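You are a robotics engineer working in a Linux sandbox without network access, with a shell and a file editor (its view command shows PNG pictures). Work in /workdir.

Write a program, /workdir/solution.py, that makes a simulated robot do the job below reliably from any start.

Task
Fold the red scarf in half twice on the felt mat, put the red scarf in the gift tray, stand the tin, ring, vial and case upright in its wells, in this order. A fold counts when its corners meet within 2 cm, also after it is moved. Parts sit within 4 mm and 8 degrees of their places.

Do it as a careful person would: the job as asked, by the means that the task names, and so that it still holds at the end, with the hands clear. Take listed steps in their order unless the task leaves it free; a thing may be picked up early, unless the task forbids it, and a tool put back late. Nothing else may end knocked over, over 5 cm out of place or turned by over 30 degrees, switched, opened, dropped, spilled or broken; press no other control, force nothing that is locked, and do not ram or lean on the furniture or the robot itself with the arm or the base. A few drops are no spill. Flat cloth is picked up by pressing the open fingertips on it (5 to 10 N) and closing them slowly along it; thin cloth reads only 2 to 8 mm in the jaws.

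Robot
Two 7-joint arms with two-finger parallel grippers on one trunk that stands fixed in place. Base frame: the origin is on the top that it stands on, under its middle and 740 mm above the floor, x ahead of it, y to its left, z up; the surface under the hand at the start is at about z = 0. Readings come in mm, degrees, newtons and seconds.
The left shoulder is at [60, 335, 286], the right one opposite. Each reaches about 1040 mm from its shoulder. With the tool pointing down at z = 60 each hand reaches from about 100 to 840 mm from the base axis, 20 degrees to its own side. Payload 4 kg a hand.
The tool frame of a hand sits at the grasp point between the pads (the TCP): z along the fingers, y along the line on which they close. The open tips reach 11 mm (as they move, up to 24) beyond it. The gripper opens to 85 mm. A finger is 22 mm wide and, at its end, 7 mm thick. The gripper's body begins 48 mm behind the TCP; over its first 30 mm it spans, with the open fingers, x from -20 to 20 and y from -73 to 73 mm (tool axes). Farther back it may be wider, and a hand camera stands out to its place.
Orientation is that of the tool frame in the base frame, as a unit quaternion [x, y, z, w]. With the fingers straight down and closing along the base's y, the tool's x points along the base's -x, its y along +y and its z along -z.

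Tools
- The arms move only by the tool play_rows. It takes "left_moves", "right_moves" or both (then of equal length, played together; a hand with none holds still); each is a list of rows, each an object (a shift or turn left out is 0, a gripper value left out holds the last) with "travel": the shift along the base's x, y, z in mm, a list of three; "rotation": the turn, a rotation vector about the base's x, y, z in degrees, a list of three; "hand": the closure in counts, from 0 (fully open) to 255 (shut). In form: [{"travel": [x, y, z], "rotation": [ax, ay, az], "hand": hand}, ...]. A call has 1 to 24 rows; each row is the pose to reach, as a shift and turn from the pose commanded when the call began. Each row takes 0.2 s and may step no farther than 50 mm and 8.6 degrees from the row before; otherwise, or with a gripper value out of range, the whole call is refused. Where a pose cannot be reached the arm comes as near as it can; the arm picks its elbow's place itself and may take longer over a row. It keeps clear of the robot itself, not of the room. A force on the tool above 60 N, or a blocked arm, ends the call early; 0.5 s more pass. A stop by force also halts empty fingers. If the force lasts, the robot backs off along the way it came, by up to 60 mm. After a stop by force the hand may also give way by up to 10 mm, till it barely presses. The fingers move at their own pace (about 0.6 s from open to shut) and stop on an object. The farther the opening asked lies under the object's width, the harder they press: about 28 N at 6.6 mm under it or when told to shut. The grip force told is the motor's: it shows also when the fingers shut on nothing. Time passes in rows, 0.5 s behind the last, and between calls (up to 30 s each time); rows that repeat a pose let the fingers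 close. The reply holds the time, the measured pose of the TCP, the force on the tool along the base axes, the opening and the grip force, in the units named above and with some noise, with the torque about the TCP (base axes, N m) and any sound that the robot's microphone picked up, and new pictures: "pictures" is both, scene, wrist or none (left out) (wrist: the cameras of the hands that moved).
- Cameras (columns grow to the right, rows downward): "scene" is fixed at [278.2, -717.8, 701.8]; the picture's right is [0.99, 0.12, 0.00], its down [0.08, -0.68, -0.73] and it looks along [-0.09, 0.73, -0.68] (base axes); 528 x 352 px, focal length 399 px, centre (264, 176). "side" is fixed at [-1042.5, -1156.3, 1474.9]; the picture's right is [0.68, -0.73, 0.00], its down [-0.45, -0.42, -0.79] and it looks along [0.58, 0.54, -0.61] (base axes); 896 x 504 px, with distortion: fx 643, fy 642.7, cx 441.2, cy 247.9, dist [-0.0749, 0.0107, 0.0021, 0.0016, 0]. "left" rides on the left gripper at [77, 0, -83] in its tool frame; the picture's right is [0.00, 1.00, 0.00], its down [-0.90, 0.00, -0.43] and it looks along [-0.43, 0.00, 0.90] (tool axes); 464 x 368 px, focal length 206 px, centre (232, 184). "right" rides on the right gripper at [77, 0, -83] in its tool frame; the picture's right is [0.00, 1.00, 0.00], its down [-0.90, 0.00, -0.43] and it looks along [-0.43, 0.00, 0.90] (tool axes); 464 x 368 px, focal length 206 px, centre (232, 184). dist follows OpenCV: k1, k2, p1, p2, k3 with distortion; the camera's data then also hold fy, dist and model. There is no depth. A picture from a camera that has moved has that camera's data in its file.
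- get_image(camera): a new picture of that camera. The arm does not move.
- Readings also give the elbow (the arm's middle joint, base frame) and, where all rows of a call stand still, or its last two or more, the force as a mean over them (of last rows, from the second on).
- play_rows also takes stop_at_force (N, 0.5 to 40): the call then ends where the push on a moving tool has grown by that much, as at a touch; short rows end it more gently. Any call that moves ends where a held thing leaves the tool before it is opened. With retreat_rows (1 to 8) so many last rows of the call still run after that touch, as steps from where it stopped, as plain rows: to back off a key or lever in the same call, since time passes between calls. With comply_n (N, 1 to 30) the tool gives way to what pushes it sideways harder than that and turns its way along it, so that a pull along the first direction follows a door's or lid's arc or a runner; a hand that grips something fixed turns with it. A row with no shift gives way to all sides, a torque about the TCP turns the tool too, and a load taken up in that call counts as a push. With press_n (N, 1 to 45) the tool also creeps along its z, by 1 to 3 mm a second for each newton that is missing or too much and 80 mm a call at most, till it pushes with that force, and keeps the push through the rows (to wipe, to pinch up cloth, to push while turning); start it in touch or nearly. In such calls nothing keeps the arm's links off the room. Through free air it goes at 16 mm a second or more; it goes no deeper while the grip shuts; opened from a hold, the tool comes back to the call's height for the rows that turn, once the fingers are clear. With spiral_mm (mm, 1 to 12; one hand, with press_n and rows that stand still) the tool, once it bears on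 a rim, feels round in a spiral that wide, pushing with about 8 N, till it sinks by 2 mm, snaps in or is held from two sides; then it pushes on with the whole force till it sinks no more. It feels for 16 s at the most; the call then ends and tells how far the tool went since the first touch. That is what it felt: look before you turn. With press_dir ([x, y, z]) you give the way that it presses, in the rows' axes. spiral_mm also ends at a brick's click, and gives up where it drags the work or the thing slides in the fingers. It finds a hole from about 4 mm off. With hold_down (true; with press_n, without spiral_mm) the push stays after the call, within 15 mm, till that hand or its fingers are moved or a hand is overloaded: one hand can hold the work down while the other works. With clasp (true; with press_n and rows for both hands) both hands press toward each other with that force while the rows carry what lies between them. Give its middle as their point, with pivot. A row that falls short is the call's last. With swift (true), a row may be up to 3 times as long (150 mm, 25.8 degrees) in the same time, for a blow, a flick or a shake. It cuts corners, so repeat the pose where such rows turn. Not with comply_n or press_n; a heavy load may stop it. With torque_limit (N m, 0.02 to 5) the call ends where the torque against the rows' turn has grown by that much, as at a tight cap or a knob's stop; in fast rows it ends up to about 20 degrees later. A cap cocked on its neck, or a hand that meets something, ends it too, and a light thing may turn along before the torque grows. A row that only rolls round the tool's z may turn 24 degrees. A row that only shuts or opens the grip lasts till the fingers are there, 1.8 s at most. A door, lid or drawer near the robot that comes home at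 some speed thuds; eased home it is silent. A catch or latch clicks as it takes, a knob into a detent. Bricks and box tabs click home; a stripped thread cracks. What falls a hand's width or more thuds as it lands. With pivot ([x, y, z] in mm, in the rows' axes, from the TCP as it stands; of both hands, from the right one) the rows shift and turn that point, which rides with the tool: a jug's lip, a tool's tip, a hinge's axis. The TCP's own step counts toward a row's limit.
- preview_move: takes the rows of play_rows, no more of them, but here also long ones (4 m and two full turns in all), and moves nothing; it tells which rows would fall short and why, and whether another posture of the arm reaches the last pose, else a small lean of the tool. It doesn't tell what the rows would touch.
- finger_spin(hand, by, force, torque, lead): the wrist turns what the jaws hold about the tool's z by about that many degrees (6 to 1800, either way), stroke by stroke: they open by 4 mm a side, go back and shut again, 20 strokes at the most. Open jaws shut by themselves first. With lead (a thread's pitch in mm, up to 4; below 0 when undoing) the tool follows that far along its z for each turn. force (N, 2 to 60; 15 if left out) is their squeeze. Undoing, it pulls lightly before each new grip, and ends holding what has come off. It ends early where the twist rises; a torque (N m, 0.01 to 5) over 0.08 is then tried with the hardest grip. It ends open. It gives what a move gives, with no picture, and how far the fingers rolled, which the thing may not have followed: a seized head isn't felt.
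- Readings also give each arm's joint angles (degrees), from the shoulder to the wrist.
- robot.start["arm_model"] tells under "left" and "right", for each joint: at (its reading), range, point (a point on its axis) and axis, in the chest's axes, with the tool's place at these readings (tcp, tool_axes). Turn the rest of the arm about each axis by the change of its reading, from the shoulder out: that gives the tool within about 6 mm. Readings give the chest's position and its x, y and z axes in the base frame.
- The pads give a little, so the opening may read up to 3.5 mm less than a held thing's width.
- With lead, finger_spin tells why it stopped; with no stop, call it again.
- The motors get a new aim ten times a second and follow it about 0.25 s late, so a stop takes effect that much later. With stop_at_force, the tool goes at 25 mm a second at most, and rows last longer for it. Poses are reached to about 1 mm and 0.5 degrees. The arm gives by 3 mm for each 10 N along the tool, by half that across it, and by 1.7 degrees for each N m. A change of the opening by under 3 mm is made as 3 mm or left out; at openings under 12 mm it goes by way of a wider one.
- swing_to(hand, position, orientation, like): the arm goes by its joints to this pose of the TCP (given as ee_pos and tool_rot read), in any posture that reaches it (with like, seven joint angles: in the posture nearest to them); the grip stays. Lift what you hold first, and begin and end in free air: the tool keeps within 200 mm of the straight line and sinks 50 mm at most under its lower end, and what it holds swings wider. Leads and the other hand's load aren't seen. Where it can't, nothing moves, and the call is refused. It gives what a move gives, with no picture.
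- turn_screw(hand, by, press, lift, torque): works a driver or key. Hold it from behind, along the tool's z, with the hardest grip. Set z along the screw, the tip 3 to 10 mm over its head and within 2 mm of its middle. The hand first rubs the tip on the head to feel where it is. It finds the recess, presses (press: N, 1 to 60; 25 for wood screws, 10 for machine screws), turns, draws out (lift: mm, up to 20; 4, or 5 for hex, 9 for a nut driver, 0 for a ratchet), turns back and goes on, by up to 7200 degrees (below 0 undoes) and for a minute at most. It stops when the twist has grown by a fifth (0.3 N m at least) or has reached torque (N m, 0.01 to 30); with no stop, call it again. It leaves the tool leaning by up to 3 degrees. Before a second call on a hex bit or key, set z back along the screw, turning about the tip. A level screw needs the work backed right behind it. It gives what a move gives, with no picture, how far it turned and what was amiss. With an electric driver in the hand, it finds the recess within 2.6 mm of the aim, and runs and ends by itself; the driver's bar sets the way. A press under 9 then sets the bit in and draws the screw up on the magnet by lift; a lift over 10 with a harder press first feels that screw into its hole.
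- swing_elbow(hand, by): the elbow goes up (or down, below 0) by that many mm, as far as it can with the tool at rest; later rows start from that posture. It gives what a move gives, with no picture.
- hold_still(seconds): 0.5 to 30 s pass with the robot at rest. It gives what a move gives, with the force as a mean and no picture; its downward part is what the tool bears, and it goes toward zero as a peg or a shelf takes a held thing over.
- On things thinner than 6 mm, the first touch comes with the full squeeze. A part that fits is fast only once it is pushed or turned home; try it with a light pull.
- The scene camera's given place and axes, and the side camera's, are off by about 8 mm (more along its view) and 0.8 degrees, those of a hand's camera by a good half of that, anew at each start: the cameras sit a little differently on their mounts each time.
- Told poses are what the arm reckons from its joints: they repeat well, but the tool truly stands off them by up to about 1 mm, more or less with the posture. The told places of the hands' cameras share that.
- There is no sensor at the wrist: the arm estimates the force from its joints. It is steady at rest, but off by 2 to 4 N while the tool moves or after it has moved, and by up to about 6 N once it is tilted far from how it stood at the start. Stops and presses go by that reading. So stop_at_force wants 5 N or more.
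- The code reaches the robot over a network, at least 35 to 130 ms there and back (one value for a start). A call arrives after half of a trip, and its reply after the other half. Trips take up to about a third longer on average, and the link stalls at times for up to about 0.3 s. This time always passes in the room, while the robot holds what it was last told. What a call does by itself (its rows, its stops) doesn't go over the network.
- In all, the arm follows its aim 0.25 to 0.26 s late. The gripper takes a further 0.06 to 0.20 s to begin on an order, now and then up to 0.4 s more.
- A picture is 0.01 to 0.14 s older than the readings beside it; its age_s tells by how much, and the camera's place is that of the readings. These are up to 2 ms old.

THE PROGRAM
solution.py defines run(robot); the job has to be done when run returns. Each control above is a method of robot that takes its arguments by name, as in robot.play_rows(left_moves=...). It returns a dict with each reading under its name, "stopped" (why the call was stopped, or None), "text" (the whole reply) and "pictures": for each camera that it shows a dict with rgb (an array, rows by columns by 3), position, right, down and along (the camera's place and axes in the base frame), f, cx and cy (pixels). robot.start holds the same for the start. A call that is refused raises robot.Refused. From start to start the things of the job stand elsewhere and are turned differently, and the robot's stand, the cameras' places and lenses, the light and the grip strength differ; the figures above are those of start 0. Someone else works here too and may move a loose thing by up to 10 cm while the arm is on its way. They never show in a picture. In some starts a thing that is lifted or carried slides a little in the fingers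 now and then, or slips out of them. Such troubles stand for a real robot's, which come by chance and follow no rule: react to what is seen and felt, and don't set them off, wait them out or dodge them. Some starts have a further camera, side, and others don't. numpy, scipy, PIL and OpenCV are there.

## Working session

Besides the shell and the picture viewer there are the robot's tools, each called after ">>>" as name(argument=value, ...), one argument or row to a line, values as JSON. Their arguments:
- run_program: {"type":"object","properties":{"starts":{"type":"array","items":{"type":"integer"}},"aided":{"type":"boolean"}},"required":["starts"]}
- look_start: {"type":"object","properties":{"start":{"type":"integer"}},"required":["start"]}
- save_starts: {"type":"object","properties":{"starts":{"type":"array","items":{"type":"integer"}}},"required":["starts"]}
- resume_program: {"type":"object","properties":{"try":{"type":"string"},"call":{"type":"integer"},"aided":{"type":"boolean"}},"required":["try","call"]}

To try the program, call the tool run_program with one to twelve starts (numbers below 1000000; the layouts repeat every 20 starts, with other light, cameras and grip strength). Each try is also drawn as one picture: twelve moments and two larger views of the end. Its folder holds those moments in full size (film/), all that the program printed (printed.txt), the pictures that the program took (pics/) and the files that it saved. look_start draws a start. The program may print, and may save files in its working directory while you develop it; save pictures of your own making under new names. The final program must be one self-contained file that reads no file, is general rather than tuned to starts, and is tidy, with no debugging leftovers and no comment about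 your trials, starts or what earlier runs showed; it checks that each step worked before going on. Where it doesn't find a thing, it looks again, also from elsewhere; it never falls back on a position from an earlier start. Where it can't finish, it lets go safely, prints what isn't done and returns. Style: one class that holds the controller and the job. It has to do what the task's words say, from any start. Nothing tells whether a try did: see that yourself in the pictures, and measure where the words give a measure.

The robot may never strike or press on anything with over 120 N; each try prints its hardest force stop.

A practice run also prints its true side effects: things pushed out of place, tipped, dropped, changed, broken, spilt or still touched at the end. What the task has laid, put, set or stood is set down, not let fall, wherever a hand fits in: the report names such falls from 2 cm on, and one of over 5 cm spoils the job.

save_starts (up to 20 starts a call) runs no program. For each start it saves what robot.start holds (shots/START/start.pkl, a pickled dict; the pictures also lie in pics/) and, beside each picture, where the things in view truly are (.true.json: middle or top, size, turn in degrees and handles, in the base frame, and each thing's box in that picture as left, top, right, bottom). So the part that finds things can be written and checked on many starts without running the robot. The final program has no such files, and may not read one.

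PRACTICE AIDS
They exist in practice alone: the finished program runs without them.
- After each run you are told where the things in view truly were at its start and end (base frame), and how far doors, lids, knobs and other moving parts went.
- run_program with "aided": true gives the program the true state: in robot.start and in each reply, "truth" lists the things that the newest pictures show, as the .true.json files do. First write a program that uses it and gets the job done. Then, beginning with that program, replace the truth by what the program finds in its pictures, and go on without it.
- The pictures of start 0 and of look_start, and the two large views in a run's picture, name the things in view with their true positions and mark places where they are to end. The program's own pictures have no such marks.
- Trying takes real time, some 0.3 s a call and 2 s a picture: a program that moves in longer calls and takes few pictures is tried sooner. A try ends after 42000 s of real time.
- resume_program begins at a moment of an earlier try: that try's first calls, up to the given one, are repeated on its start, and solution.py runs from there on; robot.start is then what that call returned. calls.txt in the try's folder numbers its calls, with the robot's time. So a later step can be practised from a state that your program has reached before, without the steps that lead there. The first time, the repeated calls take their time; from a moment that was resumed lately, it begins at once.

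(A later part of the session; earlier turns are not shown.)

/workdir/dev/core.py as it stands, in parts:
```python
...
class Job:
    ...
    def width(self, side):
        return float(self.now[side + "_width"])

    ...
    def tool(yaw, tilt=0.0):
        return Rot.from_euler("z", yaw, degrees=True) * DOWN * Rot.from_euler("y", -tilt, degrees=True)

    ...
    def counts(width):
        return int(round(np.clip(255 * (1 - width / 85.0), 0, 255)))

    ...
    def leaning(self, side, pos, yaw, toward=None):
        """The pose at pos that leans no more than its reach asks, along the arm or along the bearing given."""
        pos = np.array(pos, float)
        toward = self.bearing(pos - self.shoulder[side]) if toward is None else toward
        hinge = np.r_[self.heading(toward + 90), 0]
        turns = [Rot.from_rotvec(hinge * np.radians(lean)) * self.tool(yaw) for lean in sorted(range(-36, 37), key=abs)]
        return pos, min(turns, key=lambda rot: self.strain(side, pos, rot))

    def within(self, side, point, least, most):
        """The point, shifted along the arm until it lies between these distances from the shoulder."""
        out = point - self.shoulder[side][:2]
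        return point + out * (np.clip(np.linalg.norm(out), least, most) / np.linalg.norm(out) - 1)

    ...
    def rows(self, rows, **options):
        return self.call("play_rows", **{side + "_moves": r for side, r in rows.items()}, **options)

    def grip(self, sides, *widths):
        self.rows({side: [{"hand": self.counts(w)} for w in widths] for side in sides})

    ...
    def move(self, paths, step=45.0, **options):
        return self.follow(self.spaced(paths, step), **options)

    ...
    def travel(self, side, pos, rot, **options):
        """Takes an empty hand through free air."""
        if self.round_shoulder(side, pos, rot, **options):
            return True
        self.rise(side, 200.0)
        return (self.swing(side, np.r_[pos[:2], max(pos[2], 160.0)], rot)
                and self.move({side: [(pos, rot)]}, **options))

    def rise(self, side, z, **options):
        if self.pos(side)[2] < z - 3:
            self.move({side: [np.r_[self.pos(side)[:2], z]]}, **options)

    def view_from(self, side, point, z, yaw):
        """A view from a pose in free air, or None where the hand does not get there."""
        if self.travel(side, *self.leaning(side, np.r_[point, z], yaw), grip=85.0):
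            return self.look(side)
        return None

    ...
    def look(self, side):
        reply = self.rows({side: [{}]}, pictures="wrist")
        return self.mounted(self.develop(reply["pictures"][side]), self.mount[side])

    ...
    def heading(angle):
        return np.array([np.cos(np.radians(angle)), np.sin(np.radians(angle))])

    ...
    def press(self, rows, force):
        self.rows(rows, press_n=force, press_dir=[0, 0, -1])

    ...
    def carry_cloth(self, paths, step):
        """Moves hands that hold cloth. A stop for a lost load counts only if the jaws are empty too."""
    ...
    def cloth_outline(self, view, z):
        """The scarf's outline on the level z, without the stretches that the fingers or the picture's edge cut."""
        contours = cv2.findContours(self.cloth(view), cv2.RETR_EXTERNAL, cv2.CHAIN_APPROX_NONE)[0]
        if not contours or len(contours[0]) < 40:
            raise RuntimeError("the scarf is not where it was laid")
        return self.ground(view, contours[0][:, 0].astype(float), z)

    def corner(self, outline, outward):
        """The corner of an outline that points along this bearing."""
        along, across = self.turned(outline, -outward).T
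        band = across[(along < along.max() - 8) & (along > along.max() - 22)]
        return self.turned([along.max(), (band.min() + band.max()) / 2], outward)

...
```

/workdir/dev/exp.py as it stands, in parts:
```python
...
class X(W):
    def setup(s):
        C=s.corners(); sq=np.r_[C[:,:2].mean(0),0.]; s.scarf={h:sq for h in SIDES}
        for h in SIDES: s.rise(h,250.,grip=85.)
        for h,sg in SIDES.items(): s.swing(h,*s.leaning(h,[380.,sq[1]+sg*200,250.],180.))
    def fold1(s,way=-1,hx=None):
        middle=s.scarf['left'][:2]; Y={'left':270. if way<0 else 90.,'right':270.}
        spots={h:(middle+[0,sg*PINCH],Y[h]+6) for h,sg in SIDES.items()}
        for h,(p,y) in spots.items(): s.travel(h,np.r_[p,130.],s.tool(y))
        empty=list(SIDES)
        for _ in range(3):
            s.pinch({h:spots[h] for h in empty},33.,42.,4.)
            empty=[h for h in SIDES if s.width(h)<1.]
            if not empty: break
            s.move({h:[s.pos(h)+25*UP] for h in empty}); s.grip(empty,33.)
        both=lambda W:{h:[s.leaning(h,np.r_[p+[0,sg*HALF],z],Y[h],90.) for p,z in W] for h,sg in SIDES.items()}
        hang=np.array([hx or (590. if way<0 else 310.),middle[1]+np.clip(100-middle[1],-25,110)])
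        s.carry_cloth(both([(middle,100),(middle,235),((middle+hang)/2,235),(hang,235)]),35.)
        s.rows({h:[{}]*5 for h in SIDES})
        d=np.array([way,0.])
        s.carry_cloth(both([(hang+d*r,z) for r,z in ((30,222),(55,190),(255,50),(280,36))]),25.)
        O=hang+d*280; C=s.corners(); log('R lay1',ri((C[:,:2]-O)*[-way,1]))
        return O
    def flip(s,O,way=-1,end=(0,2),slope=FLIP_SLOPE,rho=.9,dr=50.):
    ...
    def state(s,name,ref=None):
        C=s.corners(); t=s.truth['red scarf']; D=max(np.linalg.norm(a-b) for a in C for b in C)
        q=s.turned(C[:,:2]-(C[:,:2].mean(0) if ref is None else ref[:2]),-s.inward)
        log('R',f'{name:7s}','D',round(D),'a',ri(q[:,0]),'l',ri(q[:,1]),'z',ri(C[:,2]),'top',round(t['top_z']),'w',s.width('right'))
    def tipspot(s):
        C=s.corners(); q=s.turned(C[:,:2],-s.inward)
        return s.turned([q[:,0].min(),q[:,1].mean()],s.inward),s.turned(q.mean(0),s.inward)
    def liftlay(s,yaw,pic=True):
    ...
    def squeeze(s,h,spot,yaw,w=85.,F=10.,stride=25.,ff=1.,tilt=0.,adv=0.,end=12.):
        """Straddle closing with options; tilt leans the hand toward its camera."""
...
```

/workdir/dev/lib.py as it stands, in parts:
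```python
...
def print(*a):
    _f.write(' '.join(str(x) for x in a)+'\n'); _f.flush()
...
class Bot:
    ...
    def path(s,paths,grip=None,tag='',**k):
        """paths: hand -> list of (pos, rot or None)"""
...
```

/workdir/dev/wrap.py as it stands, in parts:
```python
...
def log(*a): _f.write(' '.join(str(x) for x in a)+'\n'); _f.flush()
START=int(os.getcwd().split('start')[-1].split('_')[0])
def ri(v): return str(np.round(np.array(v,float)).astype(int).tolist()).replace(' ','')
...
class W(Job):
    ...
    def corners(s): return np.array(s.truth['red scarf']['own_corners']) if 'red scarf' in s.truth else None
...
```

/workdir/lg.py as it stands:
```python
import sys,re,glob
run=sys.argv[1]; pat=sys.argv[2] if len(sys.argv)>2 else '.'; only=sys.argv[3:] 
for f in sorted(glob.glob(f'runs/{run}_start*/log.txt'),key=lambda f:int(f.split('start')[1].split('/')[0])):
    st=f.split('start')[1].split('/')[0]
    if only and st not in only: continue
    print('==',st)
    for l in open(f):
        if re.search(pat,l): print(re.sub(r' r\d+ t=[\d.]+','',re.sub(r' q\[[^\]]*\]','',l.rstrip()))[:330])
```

View /workdir/pics/a.png

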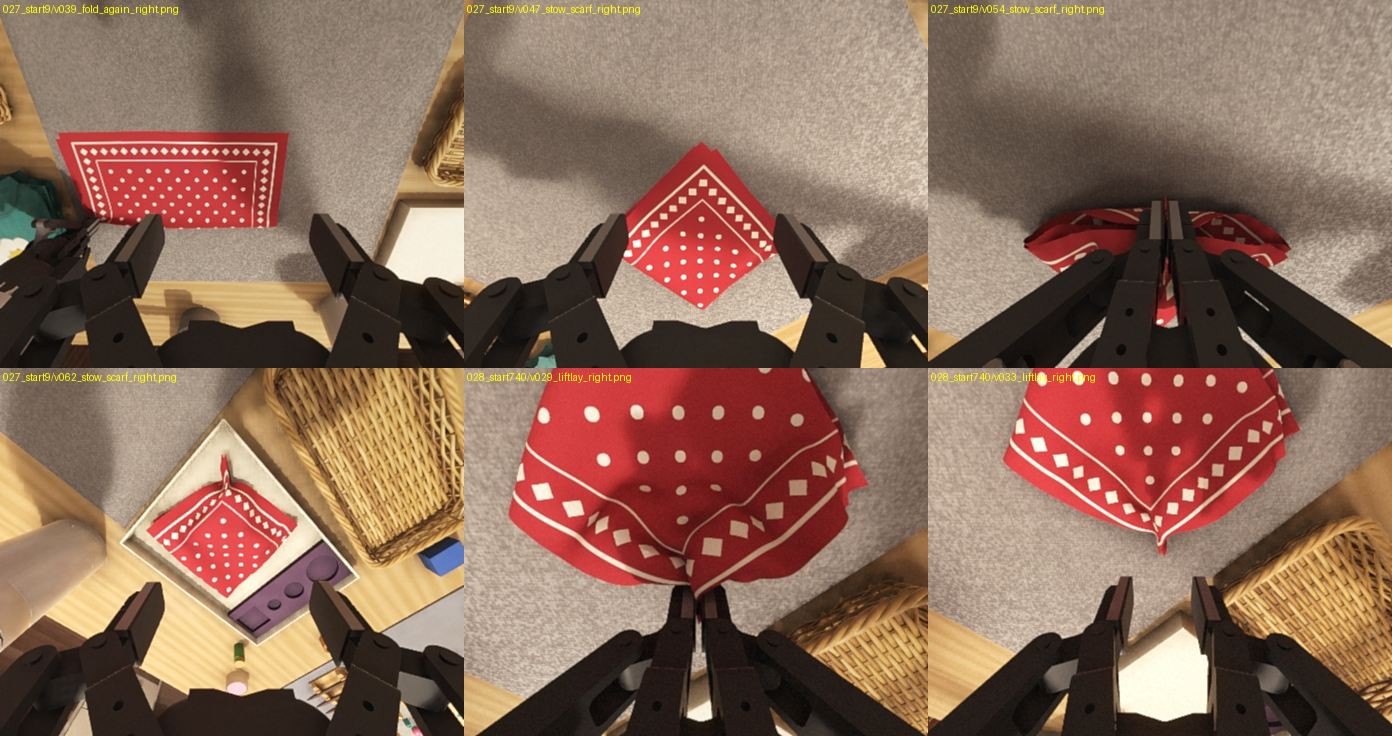

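```bash
cd /workdir && grep -h "plough" runs/028_start840/log.txt runs/028_start960/log.txt | cut -c1-110; grep -h "straddle\|pinch" runs/028_start740/log.txt | cut -c1-110
cat >> dev/exp.py <<'E'
    def wedge(s,w=55.,gap=4.,F=25.,stride=6.,adv=1.,h=2.5,roll=None,end=12.,yaw=225.):
        """Closes along the diagonal. The outer finger is lower by h (or by a fixed roll); adv 1: inner finger still, -1: outer still."""
        tip,mean=s.tipspot(); u=np.r_[s.heading(s.inward),0]; hinge=np.cross(u,UP)
        def pose(x):
            r=np.radians(roll) if roll is not None else np.arctan2(h,x+7)
            rot=Rot.from_rotvec(hinge*r)*s.tool(yaw); across=Rot.from_rotvec(hinge*r).apply(u)
            outer=np.r_[tip,MAT]+u*(-gap+(1+adv)*(w-x)/2)
            return outer-across*0+across*(x/2)+UP*7*np.sin(r)-rot.apply(UP)*s.tip(x),rot
        p,rot=pose(w)
        s.travel('right',p+90*UP,rot,grip=w); s.state('before',tip)
        s.move({'right':[(p+a*UP,rot) for a in (30,4 if h==0 else 1.5)]},grip=w)
        s.press({'right':[{}]*5},F); tr=[]
        note=lambda:tr.append((round(s.width('right')),round(s.now['right_contact_force'][2]),round(float(np.array(s.now['right_moment'])@hinge),2)))
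        note(); x0=w
        for x1 in ((w+end)/2,end):
            ws=np.linspace(x0,x1,max(1,round((x0-x1)/stride))+1)[1:]; p0,r0=pose(x0)
            s.press({'right':[{'hand':s.counts(x),'travel':(pose(x)[0]-p0).tolist(),'rotation':np.degrees((pose(x)[1]*r0.inv()).as_rotvec()).tolist()} for x in ws]},F)
            note(); s.state('closing',tip); x0=x1
        if F>12: s.press({'right':[{}]*3},8.)
        s.grip(['right'],0); log('R',tr); s.liftlay(yaw)
    def closed(s,bite=15.):
        C=s.corners(); mid=np.array(s.truth['red scarf']['centre'][:2]); u=s.heading(135.)
        v=s.view_from('right',s.within('right',mid,250,640),230.,180.); o=s.cloth_outline(v,MAT+2)
        tip,_=s.tipspot(); c=s.corner(o,135.)+np.clip(tip-s.corner(o,315.),-6,6); spot=c-u*bite
        s.travel('right',np.r_[spot,90.],s.tool(135.),grip=85.)
        s.squeeze('right',spot,135.,w=70.,ff=.5); log('R closed',ri(c),s.width('right'))
        L=245.-bite; at=lambda r,z:s.leaning('right',np.r_[spot-u*r,z],135.)
        s.carry_cloth({'right':[at(5,45),at(35,75),at(120,200),at(150,L+80),at(L-5,L+80)]},30.)
        s.rows({'right':[{}]*5}); s.state('hang',s.pos('right'))
        s.carry_cloth({'right':[at(L-5-x,z) for x,z in ((0,L+45),(20,L+5),(L-40,62),(L-5,31))]},20.)
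        s.grip(['right'],15,25,35); s.rise('right',110.); s.look('right'); s.state('closed',s.pos('right'))
E
sed -i 's/np.clip(100-middle\[1\],-25,110)/np.clip(100-middle[1],-55,110)/' dev/exp.py
cat > solution.py <<'E'
import sys; sys.path.insert(0,'/workdir/dev')
from exp import *
def run(robot):
    b=X(robot); k=(START-740)//20; b.setup()
    O=b.fold1(-1,610.); b.flip(O,-1)
    P=[dict(),dict(h=3.5),dict(h=3.5,w=65),dict(h=4.5,F=15),dict(roll=6,F=15),dict(roll=10,F=15),dict(roll=10,F=25,w=65),dict(roll=15,F=15,w=65),
       dict(h=0,adv=-1,gap=-10,w=80,F=10),dict(h=0,adv=-1,gap=-10,w=80,F=25),dict(h=0,adv=-1,gap=-10,w=60,F=8),dict(h=0,adv=0,gap=-10,w=80,F=10)][k]
    log('R',P); b.wedge(**P); b.closed()
E
python3 - <<'E'
import numpy as np
from scipy.spatial.transform import Rotation as Rot
u=np.array([-1,1,0])/2**.5; h=np.cross(u,[0,0,1]); print(Rot.from_rotvec(h*.1).apply(u))
E
```

```text
[22 plough ] r4 t=69.1 r[450.7,157.9,110.2] F[-2,0,0] w54.8 g0 q[48,53,-6,60,5,68,-9]
[23 plough ] r3 t=70.3 r[449.3,158.8,24.6] F[0,1,4] w55.1 g1 q[49,59,-6,64,6,57,-10] S[[463,150,10],[458,148,3
[24 plough ] r7 t=71.9 r[447.9,160.2,23.6] F[-2,0,9] w56.4 g2 q[48,59,-6,64,6,57,-10] S[[463,150,12],[458,148,
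[25 plough ] r12 t=73.3 r[433.7,174.6,28.8] F[-2,-3,10] w11.2 g1 q[51,59,-6,63,6,58,-11] S[[430,174,18],[447,1
[26 plough ] r50 t=78.9 r[432.6,176.2,28.6] F[-4,0,9] w3.3 g7 q[51,59,-6,63,6,58,-12] S[[430,174,17],[447,156,
[28 plough ] r2 t=72.5 r[441.5,156.4,110.5] F[0,-1,0] w54.7 g0 q[49,52,-7,61,7,67,-11]
[29 plough ] r2 t=73.7 r[442.1,154.2,24.6] F[1,2,4] w55.2 g1 q[48,58,-7,66,7,56,-11] S[[446,140,7],[457,159,3]
[30 plough ] r6 t=75.0 r[441.0,156.0,23.3] F[-4,-2,15] w56.8 g4 q[48,58,-7,67,7,55,-11] S[[446,140,6],[457,159
[31 plough ] r8 t=76.4 r[426.7,171.4,28.8] F[-4,-3,18] w9.2 g0 q[50,58,-7,65,7,56,-13] S[[425,168,7],[442,175,
[32 plough ] r39 t=82.0 r[425.7,173.3,28.5] F[-4,-1,16] w2.0 g9 q[50,58,-8,66,7,56,-12] S[[423,171,5],[445,172
[5 pinch ] r3 t=23.9 l[400.0,514.5,27.0] F[0,-2,3] w32.8 g0 q[-37,38,-11,118,16,26,98] r[400.4,192.9,27.4] F[-
[6 pinch ] r5 t=25.3 l[401.1,514.3,26.5] F[-6,-7,41] w36.1 g7 q[-36,38,-11,117,16,26,98] r[401.7,193.0,26.4] F
[7 pinch ] r9 t=27.4 l[400.4,515.6,27.9] F[-8,-3,40] w12.9 g9 q[-36,38,-11,118,16,26,98] r[402.9,198.3,27.7] F
[8 pinch ] r7 t=29.1 l[400.2,515.5,28.0] F[-3,-1,9] w10.1 g2 q[-37,38,-11,118,16,26,98] r[401.4,197.4,27.9] F[
[9 pinch ] r29 t=34.7 l[399.5,515.1,27.8] F[-4,0,9] w2.0 g6 q[-37,38,-11,118,16,26,98] r[401.9,196.9,27.8] F[-
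R pinch {'left': 2.0, 'right': 2.0}
[22 straddle ] r2 t=64.8 r[448.7,157.0,110.1] F[-3,-1,-2] w85.1 g0 q[46,53,-11,60,10,68,-12]
[23 pinch ] r2 t=66.0 r[449.4,156.9,16.2] F[-1,0,-1] w85.1 g0 q[47,60,-10,64,10,57,-12]
[24 pinch ] r3 t=67.4 r[449.5,156.7,13.4] F[-5,-6,12] w85.7 g1 q[47,60,-10,64,10,56,-13]
[25 pinch ] r9 t=69.1 r[452.2,158.7,25.7] F[-3,-2,14] w35.3 g0 q[47,60,-10,63,10,58,-12] S[[441,136,6],[447,14
[26 pinch ] r9 t=70.4 r[452.7,158.1,27.1] F[-1,-1,10] w9.2 g4 q[47,59,-10,64,10,58,-12] S[[438,139,9],[452,152
[27 pinch ] r33 t=75.9 r[453.8,157.3,26.9] F[0,-1,10] w2.8 g4 q[46,59,-10,63,10,58,-12] S[[437,140,9],[450,153
[-0.70357419  0.70357419  0.09983342]
```

>>> run_program(
  starts=[740,760,780,800,820,840,860,880,900,920,940,960],
  aided=true,
)

```text
start 740: the program crashed; ended at 54 s after 17 calls; force stops 0; side effects: none; picture: runs/030_start740/film.png
truly, at the start (base frame, mm): red scarf middle [400.0, 353.0, 3.0], its own corners [[220.0, 533.0, 3.0], [220.0, 173.0, 3.0], [580.0, 173.0, 3.0], [580.0, 533.0, 3.0]], 100% lying open; felt mat top [460.0, 373.0, 3.0], turned 90.0 degrees; gift tray top [292.0, -37.0, 4.0], turned 90.0 degrees; hair pin tin middle [81.0, -224.0, 13.0], turned -163.0 degrees; wooden scarf ring middle [187.0, -309.0, 13.0], turned 4.0 degrees; glitter vial middle [101.0, -143.0, 21.0], turned -26.0 degrees; brooch case middle [392.0, -306.0, 15.0], turned -133.0 degrees; small wicker basket middle [504.0, -78.0, 20.0], turned -91.0 degrees; gift tray middle [292.0, -77.0, 15.0], turned -90.0 degrees; bare hair stick middle [232.0, -446.0, 22.0], turned -90.0 degrees; bare hair stick middle [232.0, -484.0, 22.0], turned -90.0 degrees
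truly, at the end (base frame, mm): red scarf middle [419.0, 267.0, 9.0], its own corners [[537.0, 402.0, 8.0], [479.0, 112.0, 3.0], [483.0, 110.0, 3.0], [527.0, 389.0, 5.0]], 36% lying open; felt mat top [460.0, 373.0, 3.0], turned 90.0 degrees; gift tray top [292.0, -37.0, 4.0], turned 90.0 degrees; hair pin tin middle [81.0, -224.0, 13.0], turned -163.0 degrees; wooden scarf ring middle [187.0, -309.0, 13.0], turned 4.0 degrees; glitter vial middle [101.0, -143.0, 21.0], turned -26.0 degrees; brooch case middle [392.0, -306.0, 15.0], turned -133.0 degrees; small wicker basket middle [504.0, -78.0, 20.0], turned -91.0 degrees; gift tray middle [292.0, -77.0, 15.0], turned -90.0 degrees; bare hair stick middle [232.0, -446.0, 22.0], turned -90.0 degrees; bare hair stick middle [232.0, -484.0, 22.0], turned -90.0 degrees
Traceback (most recent call last):
  File "solution.py", line 5, in run
    O=b.fold1(-1,610.); b.flip(O,-1)
                        ~~~~~~^^^^^^
  File "/workdir/dev/exp.py", line 35, in flip
    s.carry_cloth({'left':path+[at(end[0],end[1]-HALF,40)]},25.)
    ~~~~~~~~~~~~~^^^^^^^^^^^^^^^^^^^^^^^^^^^^^^^^^^^^^^^^^^^^^^^
  File "/workdir/dev/core.py", line 585, in carry_cloth
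    raise RuntimeError("the scarf slipped out of the fingers")
RuntimeError: the scarf slipped out of the fingers

start 760: the program ran to its end; ended at 123 s after 54 calls; force stops 0; side effects: none; picture: runs/030_start760/film.png
truly, at the start (base frame, mm): red scarf middle [400.0, 353.0, 3.0], its own corners [[220.0, 533.0, 3.0], [220.0, 173.0, 3.0], [580.0, 173.0, 3.0], [580.0, 533.0, 3.0]], 100% lying open; felt mat top [460.0, 373.0, 3.0], turned 90.0 degrees; gift tray top [292.0, -37.0, 4.0], turned 90.0 degrees; hair pin tin middle [81.0, -224.0, 13.0], turned -163.0 degrees; wooden scarf ring middle [187.0, -309.0, 13.0], turned 4.0 degrees; glitter vial middle [101.0, -143.0, 21.0], turned -26.0 degrees; brooch case middle [392.0, -306.0, 15.0], turned -133.0 degrees; small wicker basket middle [504.0, -78.0, 20.0], turned -91.0 degrees; gift tray middle [292.0, -77.0, 15.0], turned -90.0 degrees
truly, at the end (base frame, mm): red scarf middle [381.0, 221.0, 14.0], its own corners [[448.0, 187.0, 18.0], [450.0, 169.0, 12.0], [436.0, 163.0, 9.0], [441.0, 169.0, 14.0]], 18% lying open; felt mat top [460.0, 373.0, 3.0], turned 90.0 degrees; gift tray top [292.0, -37.0, 4.0], turned 90.0 degrees; hair pin tin middle [81.0, -224.0, 13.0], turned -163.0 degrees; wooden scarf ring middle [187.0, -309.0, 13.0], turned 4.0 degrees; glitter vial middle [101.0, -143.0, 21.0], turned -26.0 degrees; brooch case middle [392.0, -306.0, 15.0], turned -133.0 degrees; folded teal t-shirt middle [345.0, 768.0, 31.0], turned -89.0 degrees; gift tray middle [292.0, -77.0, 15.0], turned -90.0 degrees; small wicker basket middle [504.0, -78.0, 20.0], turned -91.0 degrees; folded teal t-shirt middle [355.0, 772.0, 10.0], turned -91.0 degrees

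start 780: the program ran to its end; ended at 116 s after 49 calls; force stops 0; side effects: none; picture: runs/030_start780/film.png
truly, at the start (base frame, mm): red scarf middle [400.0, 353.0, 3.0], its own corners [[220.0, 533.0, 3.0], [220.0, 173.0, 3.0], [580.0, 173.0, 3.0], [580.0, 533.0, 3.0]], 100% lying open; felt mat top [460.0, 373.0, 3.0], turned 90.0 degrees; gift tray top [292.0, -38.0, 4.0], turned 90.0 degrees; hair pin tin middle [81.0, -224.0, 13.0], turned -163.0 degrees; wooden scarf ring middle [187.0, -309.0, 13.0], turned 4.0 degrees; glitter vial middle [101.0, -143.0, 21.0], turned -26.0 degrees; brooch case middle [392.0, -306.0, 15.0], turned -133.0 degrees; small wicker basket middle [504.0, -79.0, 20.0], turned -91.0 degrees; gift tray middle [292.0, -78.0, 15.0], turned -90.0 degrees
truly, at the end (base frame, mm): red scarf middle [394.0, 229.0, 20.0], its own corners [[448.0, 182.0, 3.0], [462.0, 215.0, 4.0], [456.0, 217.0, 7.0], [457.0, 218.0, 7.0]], 14% lying open; felt mat top [460.0, 373.0, 3.0], turned 90.0 degrees; gift tray top [292.0, -38.0, 4.0], turned 90.0 degrees; hair pin tin middle [81.0, -224.0, 13.0], turned -163.0 degrees; wooden scarf ring middle [187.0, -309.0, 13.0], turned 4.0 degrees; glitter vial middle [101.0, -143.0, 21.0], turned -26.0 degrees; brooch case middle [392.0, -306.0, 15.0], turned -133.0 degrees; folded teal t-shirt middle [345.0, 768.0, 31.0], turned -89.0 degrees; gift tray middle [292.0, -78.0, 15.0], turned -90.0 degrees; folded teal t-shirt middle [355.0, 772.0, 10.0], turned -91.0 degrees; small wicker basket middle [504.0, -79.0, 20.0], turned -91.0 degrees

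start 800: the program ran to its end; ended at 118 s after 49 calls; force stops 0; side effects: none; picture: runs/030_start800/film.png
truly, at the start (base frame, mm): red scarf middle [400.0, 353.0, 3.0], its own corners [[220.0, 533.0, 3.0], [220.0, 173.0, 3.0], [580.0, 173.0, 3.0], [580.0, 533.0, 3.0]], 100% lying open; felt mat top [460.0, 373.0, 3.0], turned 90.0 degrees; gift tray top [292.0, -38.0, 4.0], turned 90.0 degrees; hair pin tin middle [81.0, -224.0, 13.0], turned -163.0 degrees; wooden scarf ring middle [187.0, -309.0, 13.0], turned 4.0 degrees; glitter vial middle [101.0, -143.0, 21.0], turned -26.0 degrees; brooch case middle [392.0, -306.0, 15.0], turned -133.0 degrees; small wicker basket middle [504.0, -79.0, 20.0], turned -91.0 degrees; gift tray middle [292.0, -78.0, 15.0], turned -90.0 degrees; bare hair stick middle [232.0, -447.0, 22.0], turned -90.0 degrees
truly, at the end (base frame, mm): red scarf middle [390.0, 217.0, 11.0], its own corners [[465.0, 173.0, 7.0], [447.0, 149.0, 3.0], [454.0, 151.0, 4.0], [455.0, 151.0, 5.0]], 21% lying open; felt mat top [460.0, 373.0, 3.0], turned 90.0 degrees; gift tray top [292.0, -38.0, 4.0], turned 90.0 degrees; hair pin tin middle [81.0, -224.0, 13.0], turned -163.0 degrees; wooden scarf ring middle [187.0, -309.0, 13.0], turned 4.0 degrees; glitter vial middle [101.0, -143.0, 21.0], turned -26.0 degrees; brooch case middle [392.0, -306.0, 15.0], turned -133.0 degrees; folded teal t-shirt middle [345.0, 768.0, 31.0], turned -89.0 degrees; gift tray middle [292.0, -78.0, 15.0], turned -90.0 degrees; small wicker basket middle [504.0, -79.0, 20.0], turned -91.0 degrees; folded teal t-shirt middle [355.0, 772.0, 10.0], turned -91.0 degrees

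start 820: the program ran to its end; ended at 113 s after 47 calls; force stops 0; side effects: none; picture: runs/030_start820/film.png
truly, at the start (base frame, mm): red scarf middle [400.0, 353.0, 3.0], its own corners [[220.0, 533.0, 3.0], [220.0, 173.0, 3.0], [580.0, 173.0, 3.0], [580.0, 533.0, 3.0]], 100% lying open; felt mat top [460.0, 373.0, 3.0], turned 90.0 degrees; gift tray top [292.0, -38.0, 4.0], turned 90.0 degrees; hair pin tin middle [81.0, -224.0, 13.0], turned -163.0 degrees; wooden scarf ring middle [187.0, -309.0, 13.0], turned 4.0 degrees; glitter vial middle [101.0, -143.0, 21.0], turned -26.0 degrees; brooch case middle [392.0, -306.0, 15.0], turned -133.0 degrees; small wicker basket middle [504.0, -79.0, 20.0], turned -91.0 degrees; gift tray middle [292.0, -78.0, 15.0], turned -90.0 degrees; bare hair stick middle [232.0, -447.0, 22.0], turned -90.0 degrees; bare hair stick middle [232.0, -485.0, 22.0], turned -90.0 degrees; stick rest middle [210.0, -485.0, 11.0], turned -90.0 degrees; bare hair stick middle [232.0, -523.0, 22.0], turned -90.0 degrees; hair stick pattern card middle [619.0, -645.0, 133.0], turned -90.0 degrees
truly, at the end (base frame, mm): red scarf middle [380.0, 222.0, 13.0], its own corners [[449.0, 178.0, 10.0], [443.0, 178.0, 6.0], [433.0, 163.0, 7.0], [435.0, 163.0, 7.0]], 21% lying open; felt mat top [460.0, 373.0, 3.0], turned 90.0 degrees; gift tray top [292.0, -38.0, 4.0], turned 90.0 degrees; hair pin tin middle [81.0, -224.0, 13.0], turned -163.0 degrees; wooden scarf ring middle [187.0, -309.0, 13.0], turned 4.0 degrees; glitter vial middle [101.0, -143.0, 21.0], turned -26.0 degrees; brooch case middle [392.0, -306.0, 15.0], turned -133.0 degrees; folded teal t-shirt middle [345.0, 768.0, 31.0],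 turned -89.0 degrees; gift tray middle [292.0, -78.0, 15.0], turned -90.0 degrees; folded teal t-shirt middle [355.0, 772.0, 10.0], turned -91.0 degrees; small wicker basket middle [504.0, -79.0, 20.0], turned -91.0 degrees

start 840: the program ran to its end; ended at 119 s after 47 calls; force stops 0; side effects: none; picture: runs/030_start840/film.png
truly, at the start (base frame, mm): red scarf middle [400.0, 353.0, 3.0], its own corners [[220.0, 533.0, 3.0], [220.0, 173.0, 3.0], [580.0, 173.0, 3.0], [580.0, 533.0, 3.0]], 100% lying open; felt mat top [460.0, 373.0, 3.0], turned 90.0 degrees; gift tray top [292.0, -38.0, 4.0], turned 90.0 degrees; hair pin tin middle [81.0, -224.0, 13.0], turned -163.0 degrees; wooden scarf ring middle [187.0, -309.0, 13.0], turned 4.0 degrees; glitter vial middle [101.0, -143.0, 21.0], turned -26.0 degrees; brooch case middle [392.0, -306.0, 15.0], turned -133.0 degrees; small wicker basket middle [504.0, -79.0, 20.0], turned -91.0 degrees; gift tray middle [292.0, -78.0, 15.0], turned -90.0 degrees
truly, at the end (base frame, mm): red scarf middle [393.0, 217.0, 19.0], its own corners [[464.0, 213.0, 24.0], [464.0, 183.0, 11.0], [460.0, 188.0, 9.0], [468.0, 191.0, 13.0]], 14% lying open; felt mat top [460.0, 373.0, 3.0], turned 90.0 degrees; gift tray top [292.0, -38.0, 4.0], turned 90.0 degrees; hair pin tin middle [81.0, -224.0, 13.0], turned -163.0 degrees; wooden scarf ring middle [187.0, -309.0, 13.0], turned 4.0 degrees; glitter vial middle [101.0, -143.0, 21.0], turned -26.0 degrees; brooch case middle [392.0, -306.0, 15.0], turned -133.0 degrees; folded teal t-shirt middle [345.0, 768.0, 31.0], turned -89.0 degrees; gift tray middle [292.0, -78.0, 15.0], turned -90.0 degrees; small wicker basket middle [504.0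, -79.0, 20.0], turned -91.0 degrees; folded teal t-shirt middle [355.0, 772.0, 10.0], turned -91.0 degrees

start 860: the program ran to its end; ended at 110 s after 47 calls; force stops 0; side effects: none; picture: runs/030_start860/film.png
truly, at the start (base frame, mm): red scarf middle [400.0, 353.0, 3.0], its own corners [[220.0, 533.0, 3.0], [220.0, 173.0, 3.0], [580.0, 173.0, 3.0], [580.0, 533.0, 3.0]], 100% lying open; felt mat top [460.0, 373.0, 3.0], turned 90.0 degrees; gift tray top [292.0, -38.0, 4.0], turned 90.0 degrees; hair pin tin middle [81.0, -224.0, 13.0], turned -163.0 degrees; wooden scarf ring middle [187.0, -309.0, 13.0], turned 4.0 degrees; glitter vial middle [101.0, -143.0, 21.0], turned -26.0 degrees; brooch case middle [392.0, -306.0, 15.0], turned -133.0 degrees; small wicker basket middle [504.0, -79.0, 20.0], turned -91.0 degrees; gift tray middle [292.0, -78.0, 15.0], turned -90.0 degrees; bare hair stick middle [232.0, -447.0, 22.0], turned -90.0 degrees
truly, at the end (base frame, mm): red scarf middle [390.0, 216.0, 10.0], its own corners [[469.0, 164.0, 5.0], [441.0, 162.0, 3.0], [432.0, 156.0, 5.0], [460.0, 146.0, 10.0]], 25% lying open; felt mat top [460.0, 373.0, 3.0], turned 90.0 degrees; gift tray top [292.0, -38.0, 4.0], turned 90.0 degrees; hair pin tin middle [81.0, -224.0, 13.0], turned -163.0 degrees; wooden scarf ring middle [187.0, -309.0, 13.0], turned 4.0 degrees; glitter vial middle [101.0, -143.0, 21.0], turned -26.0 degrees; brooch case middle [392.0, -306.0, 15.0], turned -133.0 degrees; folded teal t-shirt middle [345.0, 768.0, 31.0], turned -89.0 degrees; gift tray middle [292.0, -78.0, 15.0], turned -90.0 degrees; folded teal t-shirt middle [355.0, 772.0, 10.0], turned -91.0 degrees; small wicker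 basket middle [504.0, -79.0, 20.0], turned -91.0 degrees

start 880: the program ran to its end; ended at 121 s after 47 calls; force stops 0; side effects: none; picture: runs/030_start880/film.png
truly, at the start (base frame, mm): red scarf middle [400.0, 353.0, 3.0], its own corners [[220.0, 533.0, 3.0], [220.0, 173.0, 3.0], [580.0, 173.0, 3.0], [580.0, 533.0, 3.0]], 100% lying open; felt mat top [460.0, 373.0, 3.0], turned 90.0 degrees; gift tray top [292.0, -37.0, 4.0], turned 90.0 degrees; hair pin tin middle [81.0, -224.0, 13.0], turned -163.0 degrees; wooden scarf ring middle [187.0, -309.0, 13.0], turned 4.0 degrees; glitter vial middle [101.0, -143.0, 21.0], turned -26.0 degrees; brooch case middle [392.0, -306.0, 15.0], turned -133.0 degrees; small wicker basket middle [504.0, -78.0, 20.0], turned -91.0 degrees; gift tray middle [292.0, -77.0, 15.0], turned -90.0 degrees; bare hair stick middle [232.0, -446.0, 22.0], turned -90.0 degrees
truly, at the end (base frame, mm): red scarf middle [399.0, 223.0, 17.0], its own corners [[440.0, 178.0, 7.0], [454.0, 179.0, 3.0], [449.0, 167.0, 9.0], [434.0, 179.0, 6.0]], 18% lying open; felt mat top [460.0, 373.0, 3.0], turned 90.0 degrees; gift tray top [292.0, -37.0, 4.0], turned 90.0 degrees; hair pin tin middle [81.0, -224.0, 13.0], turned -163.0 degrees; wooden scarf ring middle [187.0, -309.0, 13.0], turned 4.0 degrees; glitter vial middle [101.0, -143.0, 21.0], turned -26.0 degrees; brooch case middle [392.0, -306.0, 15.0], turned -133.0 degrees; folded teal t-shirt middle [345.0, 768.0, 31.0], turned -89.0 degrees; gift tray middle [292.0, -77.0, 15.0], turned -90.0 degrees; folded teal t-shirt middle [355.0, 772.0, 10.0], turned -91.0 degrees; small wicker basket middle [504.0, -78.0, 20.0], turned -91.0 degrees

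start 900: the program ran to its end; ended at 109 s after 47 calls; force stops 0; side effects: none; picture: runs/030_start900/film.png
truly, at the start (base frame, mm): red scarf middle [400.0, 353.0, 3.0], its own corners [[220.0, 533.0, 3.0], [220.0, 173.0, 3.0], [580.0, 173.0, 3.0], [580.0, 533.0, 3.0]], 100% lying open; felt mat top [460.0, 373.0, 3.0], turned 90.0 degrees; gift tray top [292.0, -37.0, 4.0], turned 90.0 degrees; hair pin tin middle [81.0, -224.0, 13.0], turned -163.0 degrees; wooden scarf ring middle [187.0, -309.0, 13.0], turned 4.0 degrees; glitter vial middle [101.0, -143.0, 21.0], turned -26.0 degrees; brooch case middle [392.0, -306.0, 15.0], turned -133.0 degrees; small wicker basket middle [504.0, -78.0, 20.0], turned -91.0 degrees; gift tray middle [292.0, -77.0, 15.0], turned -90.0 degrees; bare hair stick middle [232.0, -446.0, 22.0], turned -90.0 degrees
truly, at the end (base frame, mm): red scarf middle [399.0, 174.0, 18.0], its own corners [[448.0, 115.0, 4.0], [451.0, 160.0, 4.0], [447.0, 142.0, 4.0], [465.0, 109.0, 3.0]], 21% lying open; felt mat top [460.0, 373.0, 3.0], turned 90.0 degrees; gift tray top [292.0, -37.0, 4.0], turned 90.0 degrees; hair pin tin middle [81.0, -224.0, 13.0], turned -163.0 degrees; wooden scarf ring middle [187.0, -309.0, 13.0], turned 4.0 degrees; glitter vial middle [101.0, -143.0, 21.0], turned -26.0 degrees; brooch case middle [392.0, -306.0, 15.0], turned -133.0 degrees; gift tray middle [292.0, -77.0, 15.0], turned -90.0 degrees; small wicker basket middle [504.0, -78.0, 20.0], turned -91.0 degrees; folded teal t-shirt middle [345.0, 768.0, 31.0], turned -89.0 degrees; folded teal t-shirt middle [355.0, 772.0, 10.0], turned -91.0 degrees

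start 920: the program ran to its end; ended at 115 s after 47 calls; force stops 0; side effects: none; picture: runs/030_start920/film.png
truly, at the start (base frame, mm): red scarf middle [400.0, 353.0, 3.0], its own corners [[220.0, 533.0, 3.0], [220.0, 173.0, 3.0], [580.0, 173.0, 3.0], [580.0, 533.0, 3.0]], 100% lying open; felt mat top [460.0, 373.0, 3.0], turned 90.0 degrees; gift tray top [292.0, -38.0, 4.0], turned 90.0 degrees; hair pin tin middle [81.0, -224.0, 13.0], turned -163.0 degrees; wooden scarf ring middle [187.0, -309.0, 13.0], turned 4.0 degrees; glitter vial middle [101.0, -143.0, 21.0], turned -26.0 degrees; brooch case middle [392.0, -306.0, 15.0], turned -133.0 degrees; small wicker basket middle [504.0, -79.0, 20.0], turned -91.0 degrees; gift tray middle [292.0, -78.0, 15.0], turned -90.0 degrees
truly, at the end (base frame, mm): red scarf middle [427.0, 177.0, 15.0], its own corners [[476.0, 114.0, 10.0], [480.0, 158.0, 3.0], [472.0, 125.0, 3.0], [472.0, 112.0, 3.0]], 21% lying open; felt mat top [460.0, 373.0, 3.0], turned 90.0 degrees; gift tray top [292.0, -38.0, 4.0], turned 90.0 degrees; hair pin tin middle [81.0, -224.0, 13.0], turned -163.0 degrees; wooden scarf ring middle [187.0, -309.0, 13.0], turned 4.0 degrees; glitter vial middle [101.0, -143.0, 21.0], turned -26.0 degrees; brooch case middle [392.0, -306.0, 15.0], turned -133.0 degrees; small wicker basket middle [504.0, -79.0, 20.0], turned -91.0 degrees; gift tray middle [292.0, -78.0, 15.0], turned -90.0 degrees; folded teal t-shirt middle [345.0, 768.0, 31.0], turned -89.0 degrees; folded teal t-shirt middle [355.0, 772.0, 10.0], turned -91.0 degrees

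start 940: the program crashed; ended at 86 s after 31 calls; force stops 0; side effects: none; picture: runs/030_start940/film.png
truly, at the start (base frame, mm): red scarf middle [400.0, 353.0, 3.0], its own corners [[220.0, 533.0, 3.0], [220.0, 173.0, 3.0], [580.0, 173.0, 3.0], [580.0, 533.0, 3.0]], 100% lying open; felt mat top [460.0, 373.0, 3.0], turned 90.0 degrees; gift tray top [292.0, -38.0, 4.0], turned 90.0 degrees; hair pin tin middle [81.0, -224.0, 13.0], turned -163.0 degrees; wooden scarf ring middle [187.0, -309.0, 13.0], turned 4.0 degrees; glitter vial middle [101.0, -143.0, 21.0], turned -26.0 degrees; brooch case middle [392.0, -306.0, 15.0], turned -133.0 degrees; small wicker basket middle [504.0, -79.0, 20.0], turned -91.0 degrees; gift tray middle [292.0, -78.0, 15.0], turned -90.0 degrees; bare hair stick middle [232.0, -447.0, 22.0], turned -90.0 degrees; hair stick pattern card middle [619.0, -645.0, 133.0], turned -90.0 degrees; bare hair stick middle [232.0, -485.0, 22.0], turned -90.0 degrees
truly, at the end (base frame, mm): red scarf middle [407.0, 209.0, 7.0], its own corners [[538.0, 164.0, 4.0], [461.0, 118.0, 3.0], [466.0, 110.0, 4.0], [533.0, 169.0, 3.0]], 28% lying open; felt mat top [460.0, 373.0, 3.0], turned 90.0 degrees; gift tray top [292.0, -38.0, 4.0], turned 90.0 degrees; hair pin tin middle [81.0, -224.0, 13.0], turned -163.0 degrees; wooden scarf ring middle [187.0, -309.0, 13.0], turned 4.0 degrees; glitter vial middle [101.0, -143.0, 21.0], turned -26.0 degrees; brooch case middle [392.0, -306.0, 15.0], turned -133.0 degrees; small wicker basket middle [504.0, -79.0, 20.0], turned -91.0 degrees; gift tray middle [292.0, -78.0, 15.0], turned -90.0 degrees; bare hair stick middle [232.0, -447.0, 22.0], turned -90.0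 degrees; bare hair stick middle [232.0, -485.0, 22.0], turned -90.0 degrees
Traceback (most recent call last):
  File "solution.py", line 5, in run
    O=b.fold1(-1,610.); b.flip(O,-1)
                        ~~~~~~^^^^^^
  File "/workdir/dev/exp.py", line 35, in flip
    s.carry_cloth({'left':path+[at(end[0],end[1]-HALF,40)]},25.)
    ~~~~~~~~~~~~~^^^^^^^^^^^^^^^^^^^^^^^^^^^^^^^^^^^^^^^^^^^^^^^
  File "/workdir/dev/core.py", line 585, in carry_cloth
    raise RuntimeError("the scarf slipped out of the fingers")
RuntimeError: the scarf slipped out of the fingers

start 960: the program ran to its end; ended at 116 s after 47 calls; force stops 0; side effects: none; picture: runs/030_start960/film.png
truly, at the start (base frame, mm): red scarf middle [400.0, 353.0, 3.0], its own corners [[220.0, 533.0, 3.0], [220.0, 173.0, 3.0], [580.0, 173.0, 3.0], [580.0, 533.0, 3.0]], 100% lying open; felt mat top [460.0, 373.0, 3.0], turned 90.0 degrees; gift tray top [292.0, -37.0, 4.0], turned 90.0 degrees; hair pin tin middle [81.0, -224.0, 13.0], turned -163.0 degrees; wooden scarf ring middle [187.0, -309.0, 13.0], turned 4.0 degrees; glitter vial middle [101.0, -143.0, 21.0], turned -26.0 degrees; brooch case middle [392.0, -306.0, 15.0], turned -133.0 degrees; small wicker basket middle [504.0, -78.0, 20.0], turned -91.0 degrees; gift tray middle [292.0, -77.0, 15.0], turned -90.0 degrees; bare hair stick middle [232.0, -446.0, 22.0], turned -90.0 degrees
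truly, at the end (base frame, mm): red scarf middle [410.0, 204.0, 12.0], its own corners [[465.0, 152.0, 9.0], [453.0, 170.0, 3.0], [449.0, 162.0, 3.0], [443.0, 155.0, 3.0]], 21% lying open; felt mat top [460.0, 373.0, 3.0], turned 90.0 degrees; gift tray top [292.0, -37.0, 4.0], turned 90.0 degrees; hair pin tin middle [81.0, -224.0, 13.0], turned -163.0 degrees; wooden scarf ring middle [187.0, -309.0, 13.0], turned 4.0 degrees; glitter vial middle [101.0, -143.0, 21.0], turned -26.0 degrees; brooch case middle [392.0, -306.0, 15.0], turned -133.0 degrees; gift tray middle [292.0, -77.0, 15.0], turned -90.0 degrees; small wicker basket middle [504.0, -78.0, 20.0], turned -91.0 degrees; folded teal t-shirt middle [345.0, 768.0, 31.0], turned -89.0 degrees; folded teal t-shirt middle [355.0, 772.0, 10.0], turned -91.0 degrees
```

```bash
cd /workdir; python3 lg.py 030 '^R (?!pinch|lay1|flip|closing|shut)'
```

```text
== 740
== 760
R {'h': 3.5}
R before  D 18 a [3,5,0,15] l [-3,-8,3,8] z [5,3,4,4] top 29 w 54.8
R [(60, 25, -0.11), (36, 24, -0.73), (14, 26, -0.54)]
R lifted  D 70 a [2,-43,-38,-36] l [-1,-8,4,11] z [56,3,4,5] top 62 w 1.6
R laid    D 20 a [4,-2,3,2] l [-5,-6,6,12] z [11,3,4,8] top 27 w 34.8
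R closed [307,283] 2.0
R hang    D 37 a [-36,-20,-19,-33] l [-25,-18,-4,-10] z [161,129,136,144] top 320 w 2.0
R closed  D 28 a [-153,-167,-161,-160] l [-32,-21,-7,-15] z [18,12,9,14] top 42 w 34.8
== 780
R {'h': 3.5, 'w': 65}
R before  D 11 a [0,4,0,5] l [-3,-5,3,5] z [4,3,4,4] top 25 w 64.8
R [(70, 24, -0.21), (42, 26, -0.73), (15, 25, -0.57)]
R lifted  D 61 a [3,-40,-35,4] l [0,-2,5,9] z [45,3,4,44] top 66 w 2.0
R laid    D 11 a [-1,1,7,0] l [1,2,9,7] z [3,3,4,7] top 28 w 34.9
R closed [312,293] 2.4
R hang    D 25 a [-33,-12,-15,-23] l [-33,-33,-30,-31] z [145,131,134,146] top 316 w 2.0
R closed  D 37 a [-159,-146,-140,-140] l [-18,-51,-48,-49] z [3,4,7,7] top 62 w 35.2
== 800
R {'h': 4.5, 'F': 15}
R before  D 19 a [0,7,1,8] l [-8,-1,1,9] z [4,3,4,4] top 30 w 54.8
R [(56, 14, -0.48), (35, 15, -0.35), (11, 16, -0.08)]
R lifted  D 66 a [5,-44,-38,-38] l [-9,0,1,9] z [47,3,5,6] top 61 w 1.6
R laid    D 22 a [8,-2,4,1] l [-10,2,3,11] z [5,3,4,4] top 30 w 35.6
R closed [307,286] 2.4
R hang    D 52 a [-54,-14,-37,-39] l [-15,1,0,2] z [150,120,128,133] top 308 w 2.4
R closed  D 30 a [-176,-181,-184,-185] l [-32,-3,-9,-10] z [7,3,4,5] top 37 w 35.1
== 820
R {'roll': 6, 'F': 15}
R before  D 16 a [0,7,1,7] l [-9,-1,7,2] z [4,3,4,4] top 28 w 54.7
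R [(57, 14, -0.59), (34, 16, -0.86), (12, 14, -0.16)]
R lifted  D 55 a [2,-37,-34,2] l [-7,2,9,6] z [44,6,9,44] top 56 w 1.5
R laid    D 22 a [-1,4,6,0] l [-7,5,13,5] z [9,5,5,5] top 29 w 35.7
R closed [306,294] 1.5
R hang    D 30 a [-28,-8,-16,-26] l [-17,-20,-6,-1] z [144,123,124,137] top 318 w 1.5
R closed  D 22 a [-168,-164,-168,-169] l [-19,-14,3,2] z [10,6,7,7] top 53 w 35.0
== 840
R {'roll': 10, 'F': 15}
R before  D 7 a [1,6,0,4] l [-2,1,3,-2] z [5,3,4,4] top 27 w 54.8
R [(56, 15, -1.15), (36, 14, -0.74), (13, 14, -0.67)]
R lifted  D 65 a [4,-45,-36,-38] l [1,0,4,2] z [46,3,4,9] top 59 w 1.7
R laid    D 15 a [7,-4,3,-2] l [-2,3,7,5] z [12,3,4,9] top 25 w 35.3
R closed [313,288] 6.3
R hang    D 57 a [-56,-15,-15,-37] l [-22,-13,-16,-15] z [153,115,123,132] top 315 w 2.0
R closed  D 33 a [-145,-167,-160,-164] l [-54,-32,-33,-41] z [24,11,9,13] top 51 w 34.6
== 860
R {'roll': 10, 'F': 25, 'w': 65}
R before  D 16 a [0,6,3,8] l [-7,-4,3,7] z [4,3,4,4] top 23 w 64.8
R [(66, 24, -1.15), (41, 24, -0.62), (12, 25, -0.33)]
R lifted  D 62 a [5,-39,-33,4] l [-4,-2,7,11] z [46,3,9,46] top 61 w 1.6
R laid    D 13 a [4,3,8,1] l [-3,0,9,9] z [7,3,6,10] top 27 w 34.8
R closed [295,297] 2.0
R hang    D 53 a [-46,5,1,-27] l [-18,-7,4,2] z [114,105,108,97] top 304 w 1.6
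R closed  D 38 a [-202,-184,-182,-209] l [-29,-8,3,-10] z [5,3,5,10] top 41 w 34.8
== 880
R {'roll': 15, 'F': 15, 'w': 65}
R before  D 14 a [1,6,0,6] l [-4,1,8,-5] z [5,3,4,4] top 26 w 64.9
R [(66, 15, -0.76), (40, 14, -0.74), (12, 15, -0.42)]
R lifted  D 14 a [6,4,6,6] l [-2,3,12,-2] z [47,44,48,46] top 68 w 2.7
R laid    D 14 a [1,0,1,1] l [-1,4,13,-1] z [4,4,7,4] top 27 w 35.4
R closed [303,292] 1.7
R hang    D 26 a [-18,-1,-1,0] l [-7,-18,-7,-4] z [128,112,112,126] top 315 w 1.7
R closed  D 20 a [-163,-172,-177,-158] l [-17,-27,-15,-13] z [7,3,9,6] top 55 w 35.7
== 900
R {'h': 0, 'adv': -1, 'gap': -10, 'w': 80, 'F': 10}
R before  D 9 a [1,6,0,6] l [-4,1,5,-2] z [5,3,4,4] top 25 w 80.0
R [(81, 10, -0.12), (47, 11, 0.19), (12, 11, 0.18)]
R lifted  D 54 a [-3,-37,-37,0] l [-5,-2,5,-1] z [40,3,4,42] top 76 w 2.1
R laid    D 15 a [-9,-1,-2,-2] l [-6,1,8,-2] z [3,3,4,3] top 41 w 35.6
R closed [326,254] 1.6
R hang    D 57 a [-48,7,-7,-30] l [-21,-20,-10,-26] z [156,140,136,139] top 323 w 1.6
R closed  D 53 a [-170,-140,-150,-186] l [12,-22,-7,4] z [4,4,4,3] top 58 w 35.2
== 920
R {'h': 0, 'adv': -1, 'gap': -10, 'w': 80, 'F': 25}
R before  D 8 a [2,7,0,5] l [-3,-1,2,1] z [4,3,4,4] top 25 w 80.0
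R [(85, 25, 0.18), (50, 27, 0.23), (12, 23, 0.46)]
R lifted  D 54 a [-4,-41,-42,-5] l [-4,-2,0,0] z [41,3,3,41] top 73 w 2.3
R laid    D 10 a [-14,-4,-6,-8] l [-4,-1,2,1] z [4,3,3,4] top 38 w 34.7
R closed [344,249] 3.9
R hang    D 48 a [-53,-14,-25,-41] l [0,-25,-16,-2] z [149,137,134,147] top 319 w 1.6
R closed  D 47 a [-174,-146,-164,-173] l [2,-32,-3,6] z [10,3,3,3] top 52 w 35.2
== 940
== 960
R {'h': 0, 'adv': 0, 'gap': -10, 'w': 80, 'F': 10}
R before  D 12 a [0,4,0,7] l [-3,-5,1,7] z [5,3,3,4] top 25 w 79.9
R [(82, 10, -0.02), (47, 11, 0.08), (12, 10, -0.05)]
R lifted  D 61 a [-3,-51,-46,-4] l [-3,-9,-1,7] z [40,3,5,38] top 73 w 2.4
R laid    D 15 a [-9,-13,-7,-3] l [-4,-5,3,6] z [4,3,4,4] top 34 w 34.9
R closed [329,272] 5.2
R hang    D 24 a [-30,-8,-22,-19] l [-11,-16,-5,3] z [144,139,143,148] top 317 w 1.5
R closed  D 23 a [-166,-145,-148,-148] l [-11,-15,-7,2] z [9,3,3,3] top 46 w 34.9
```

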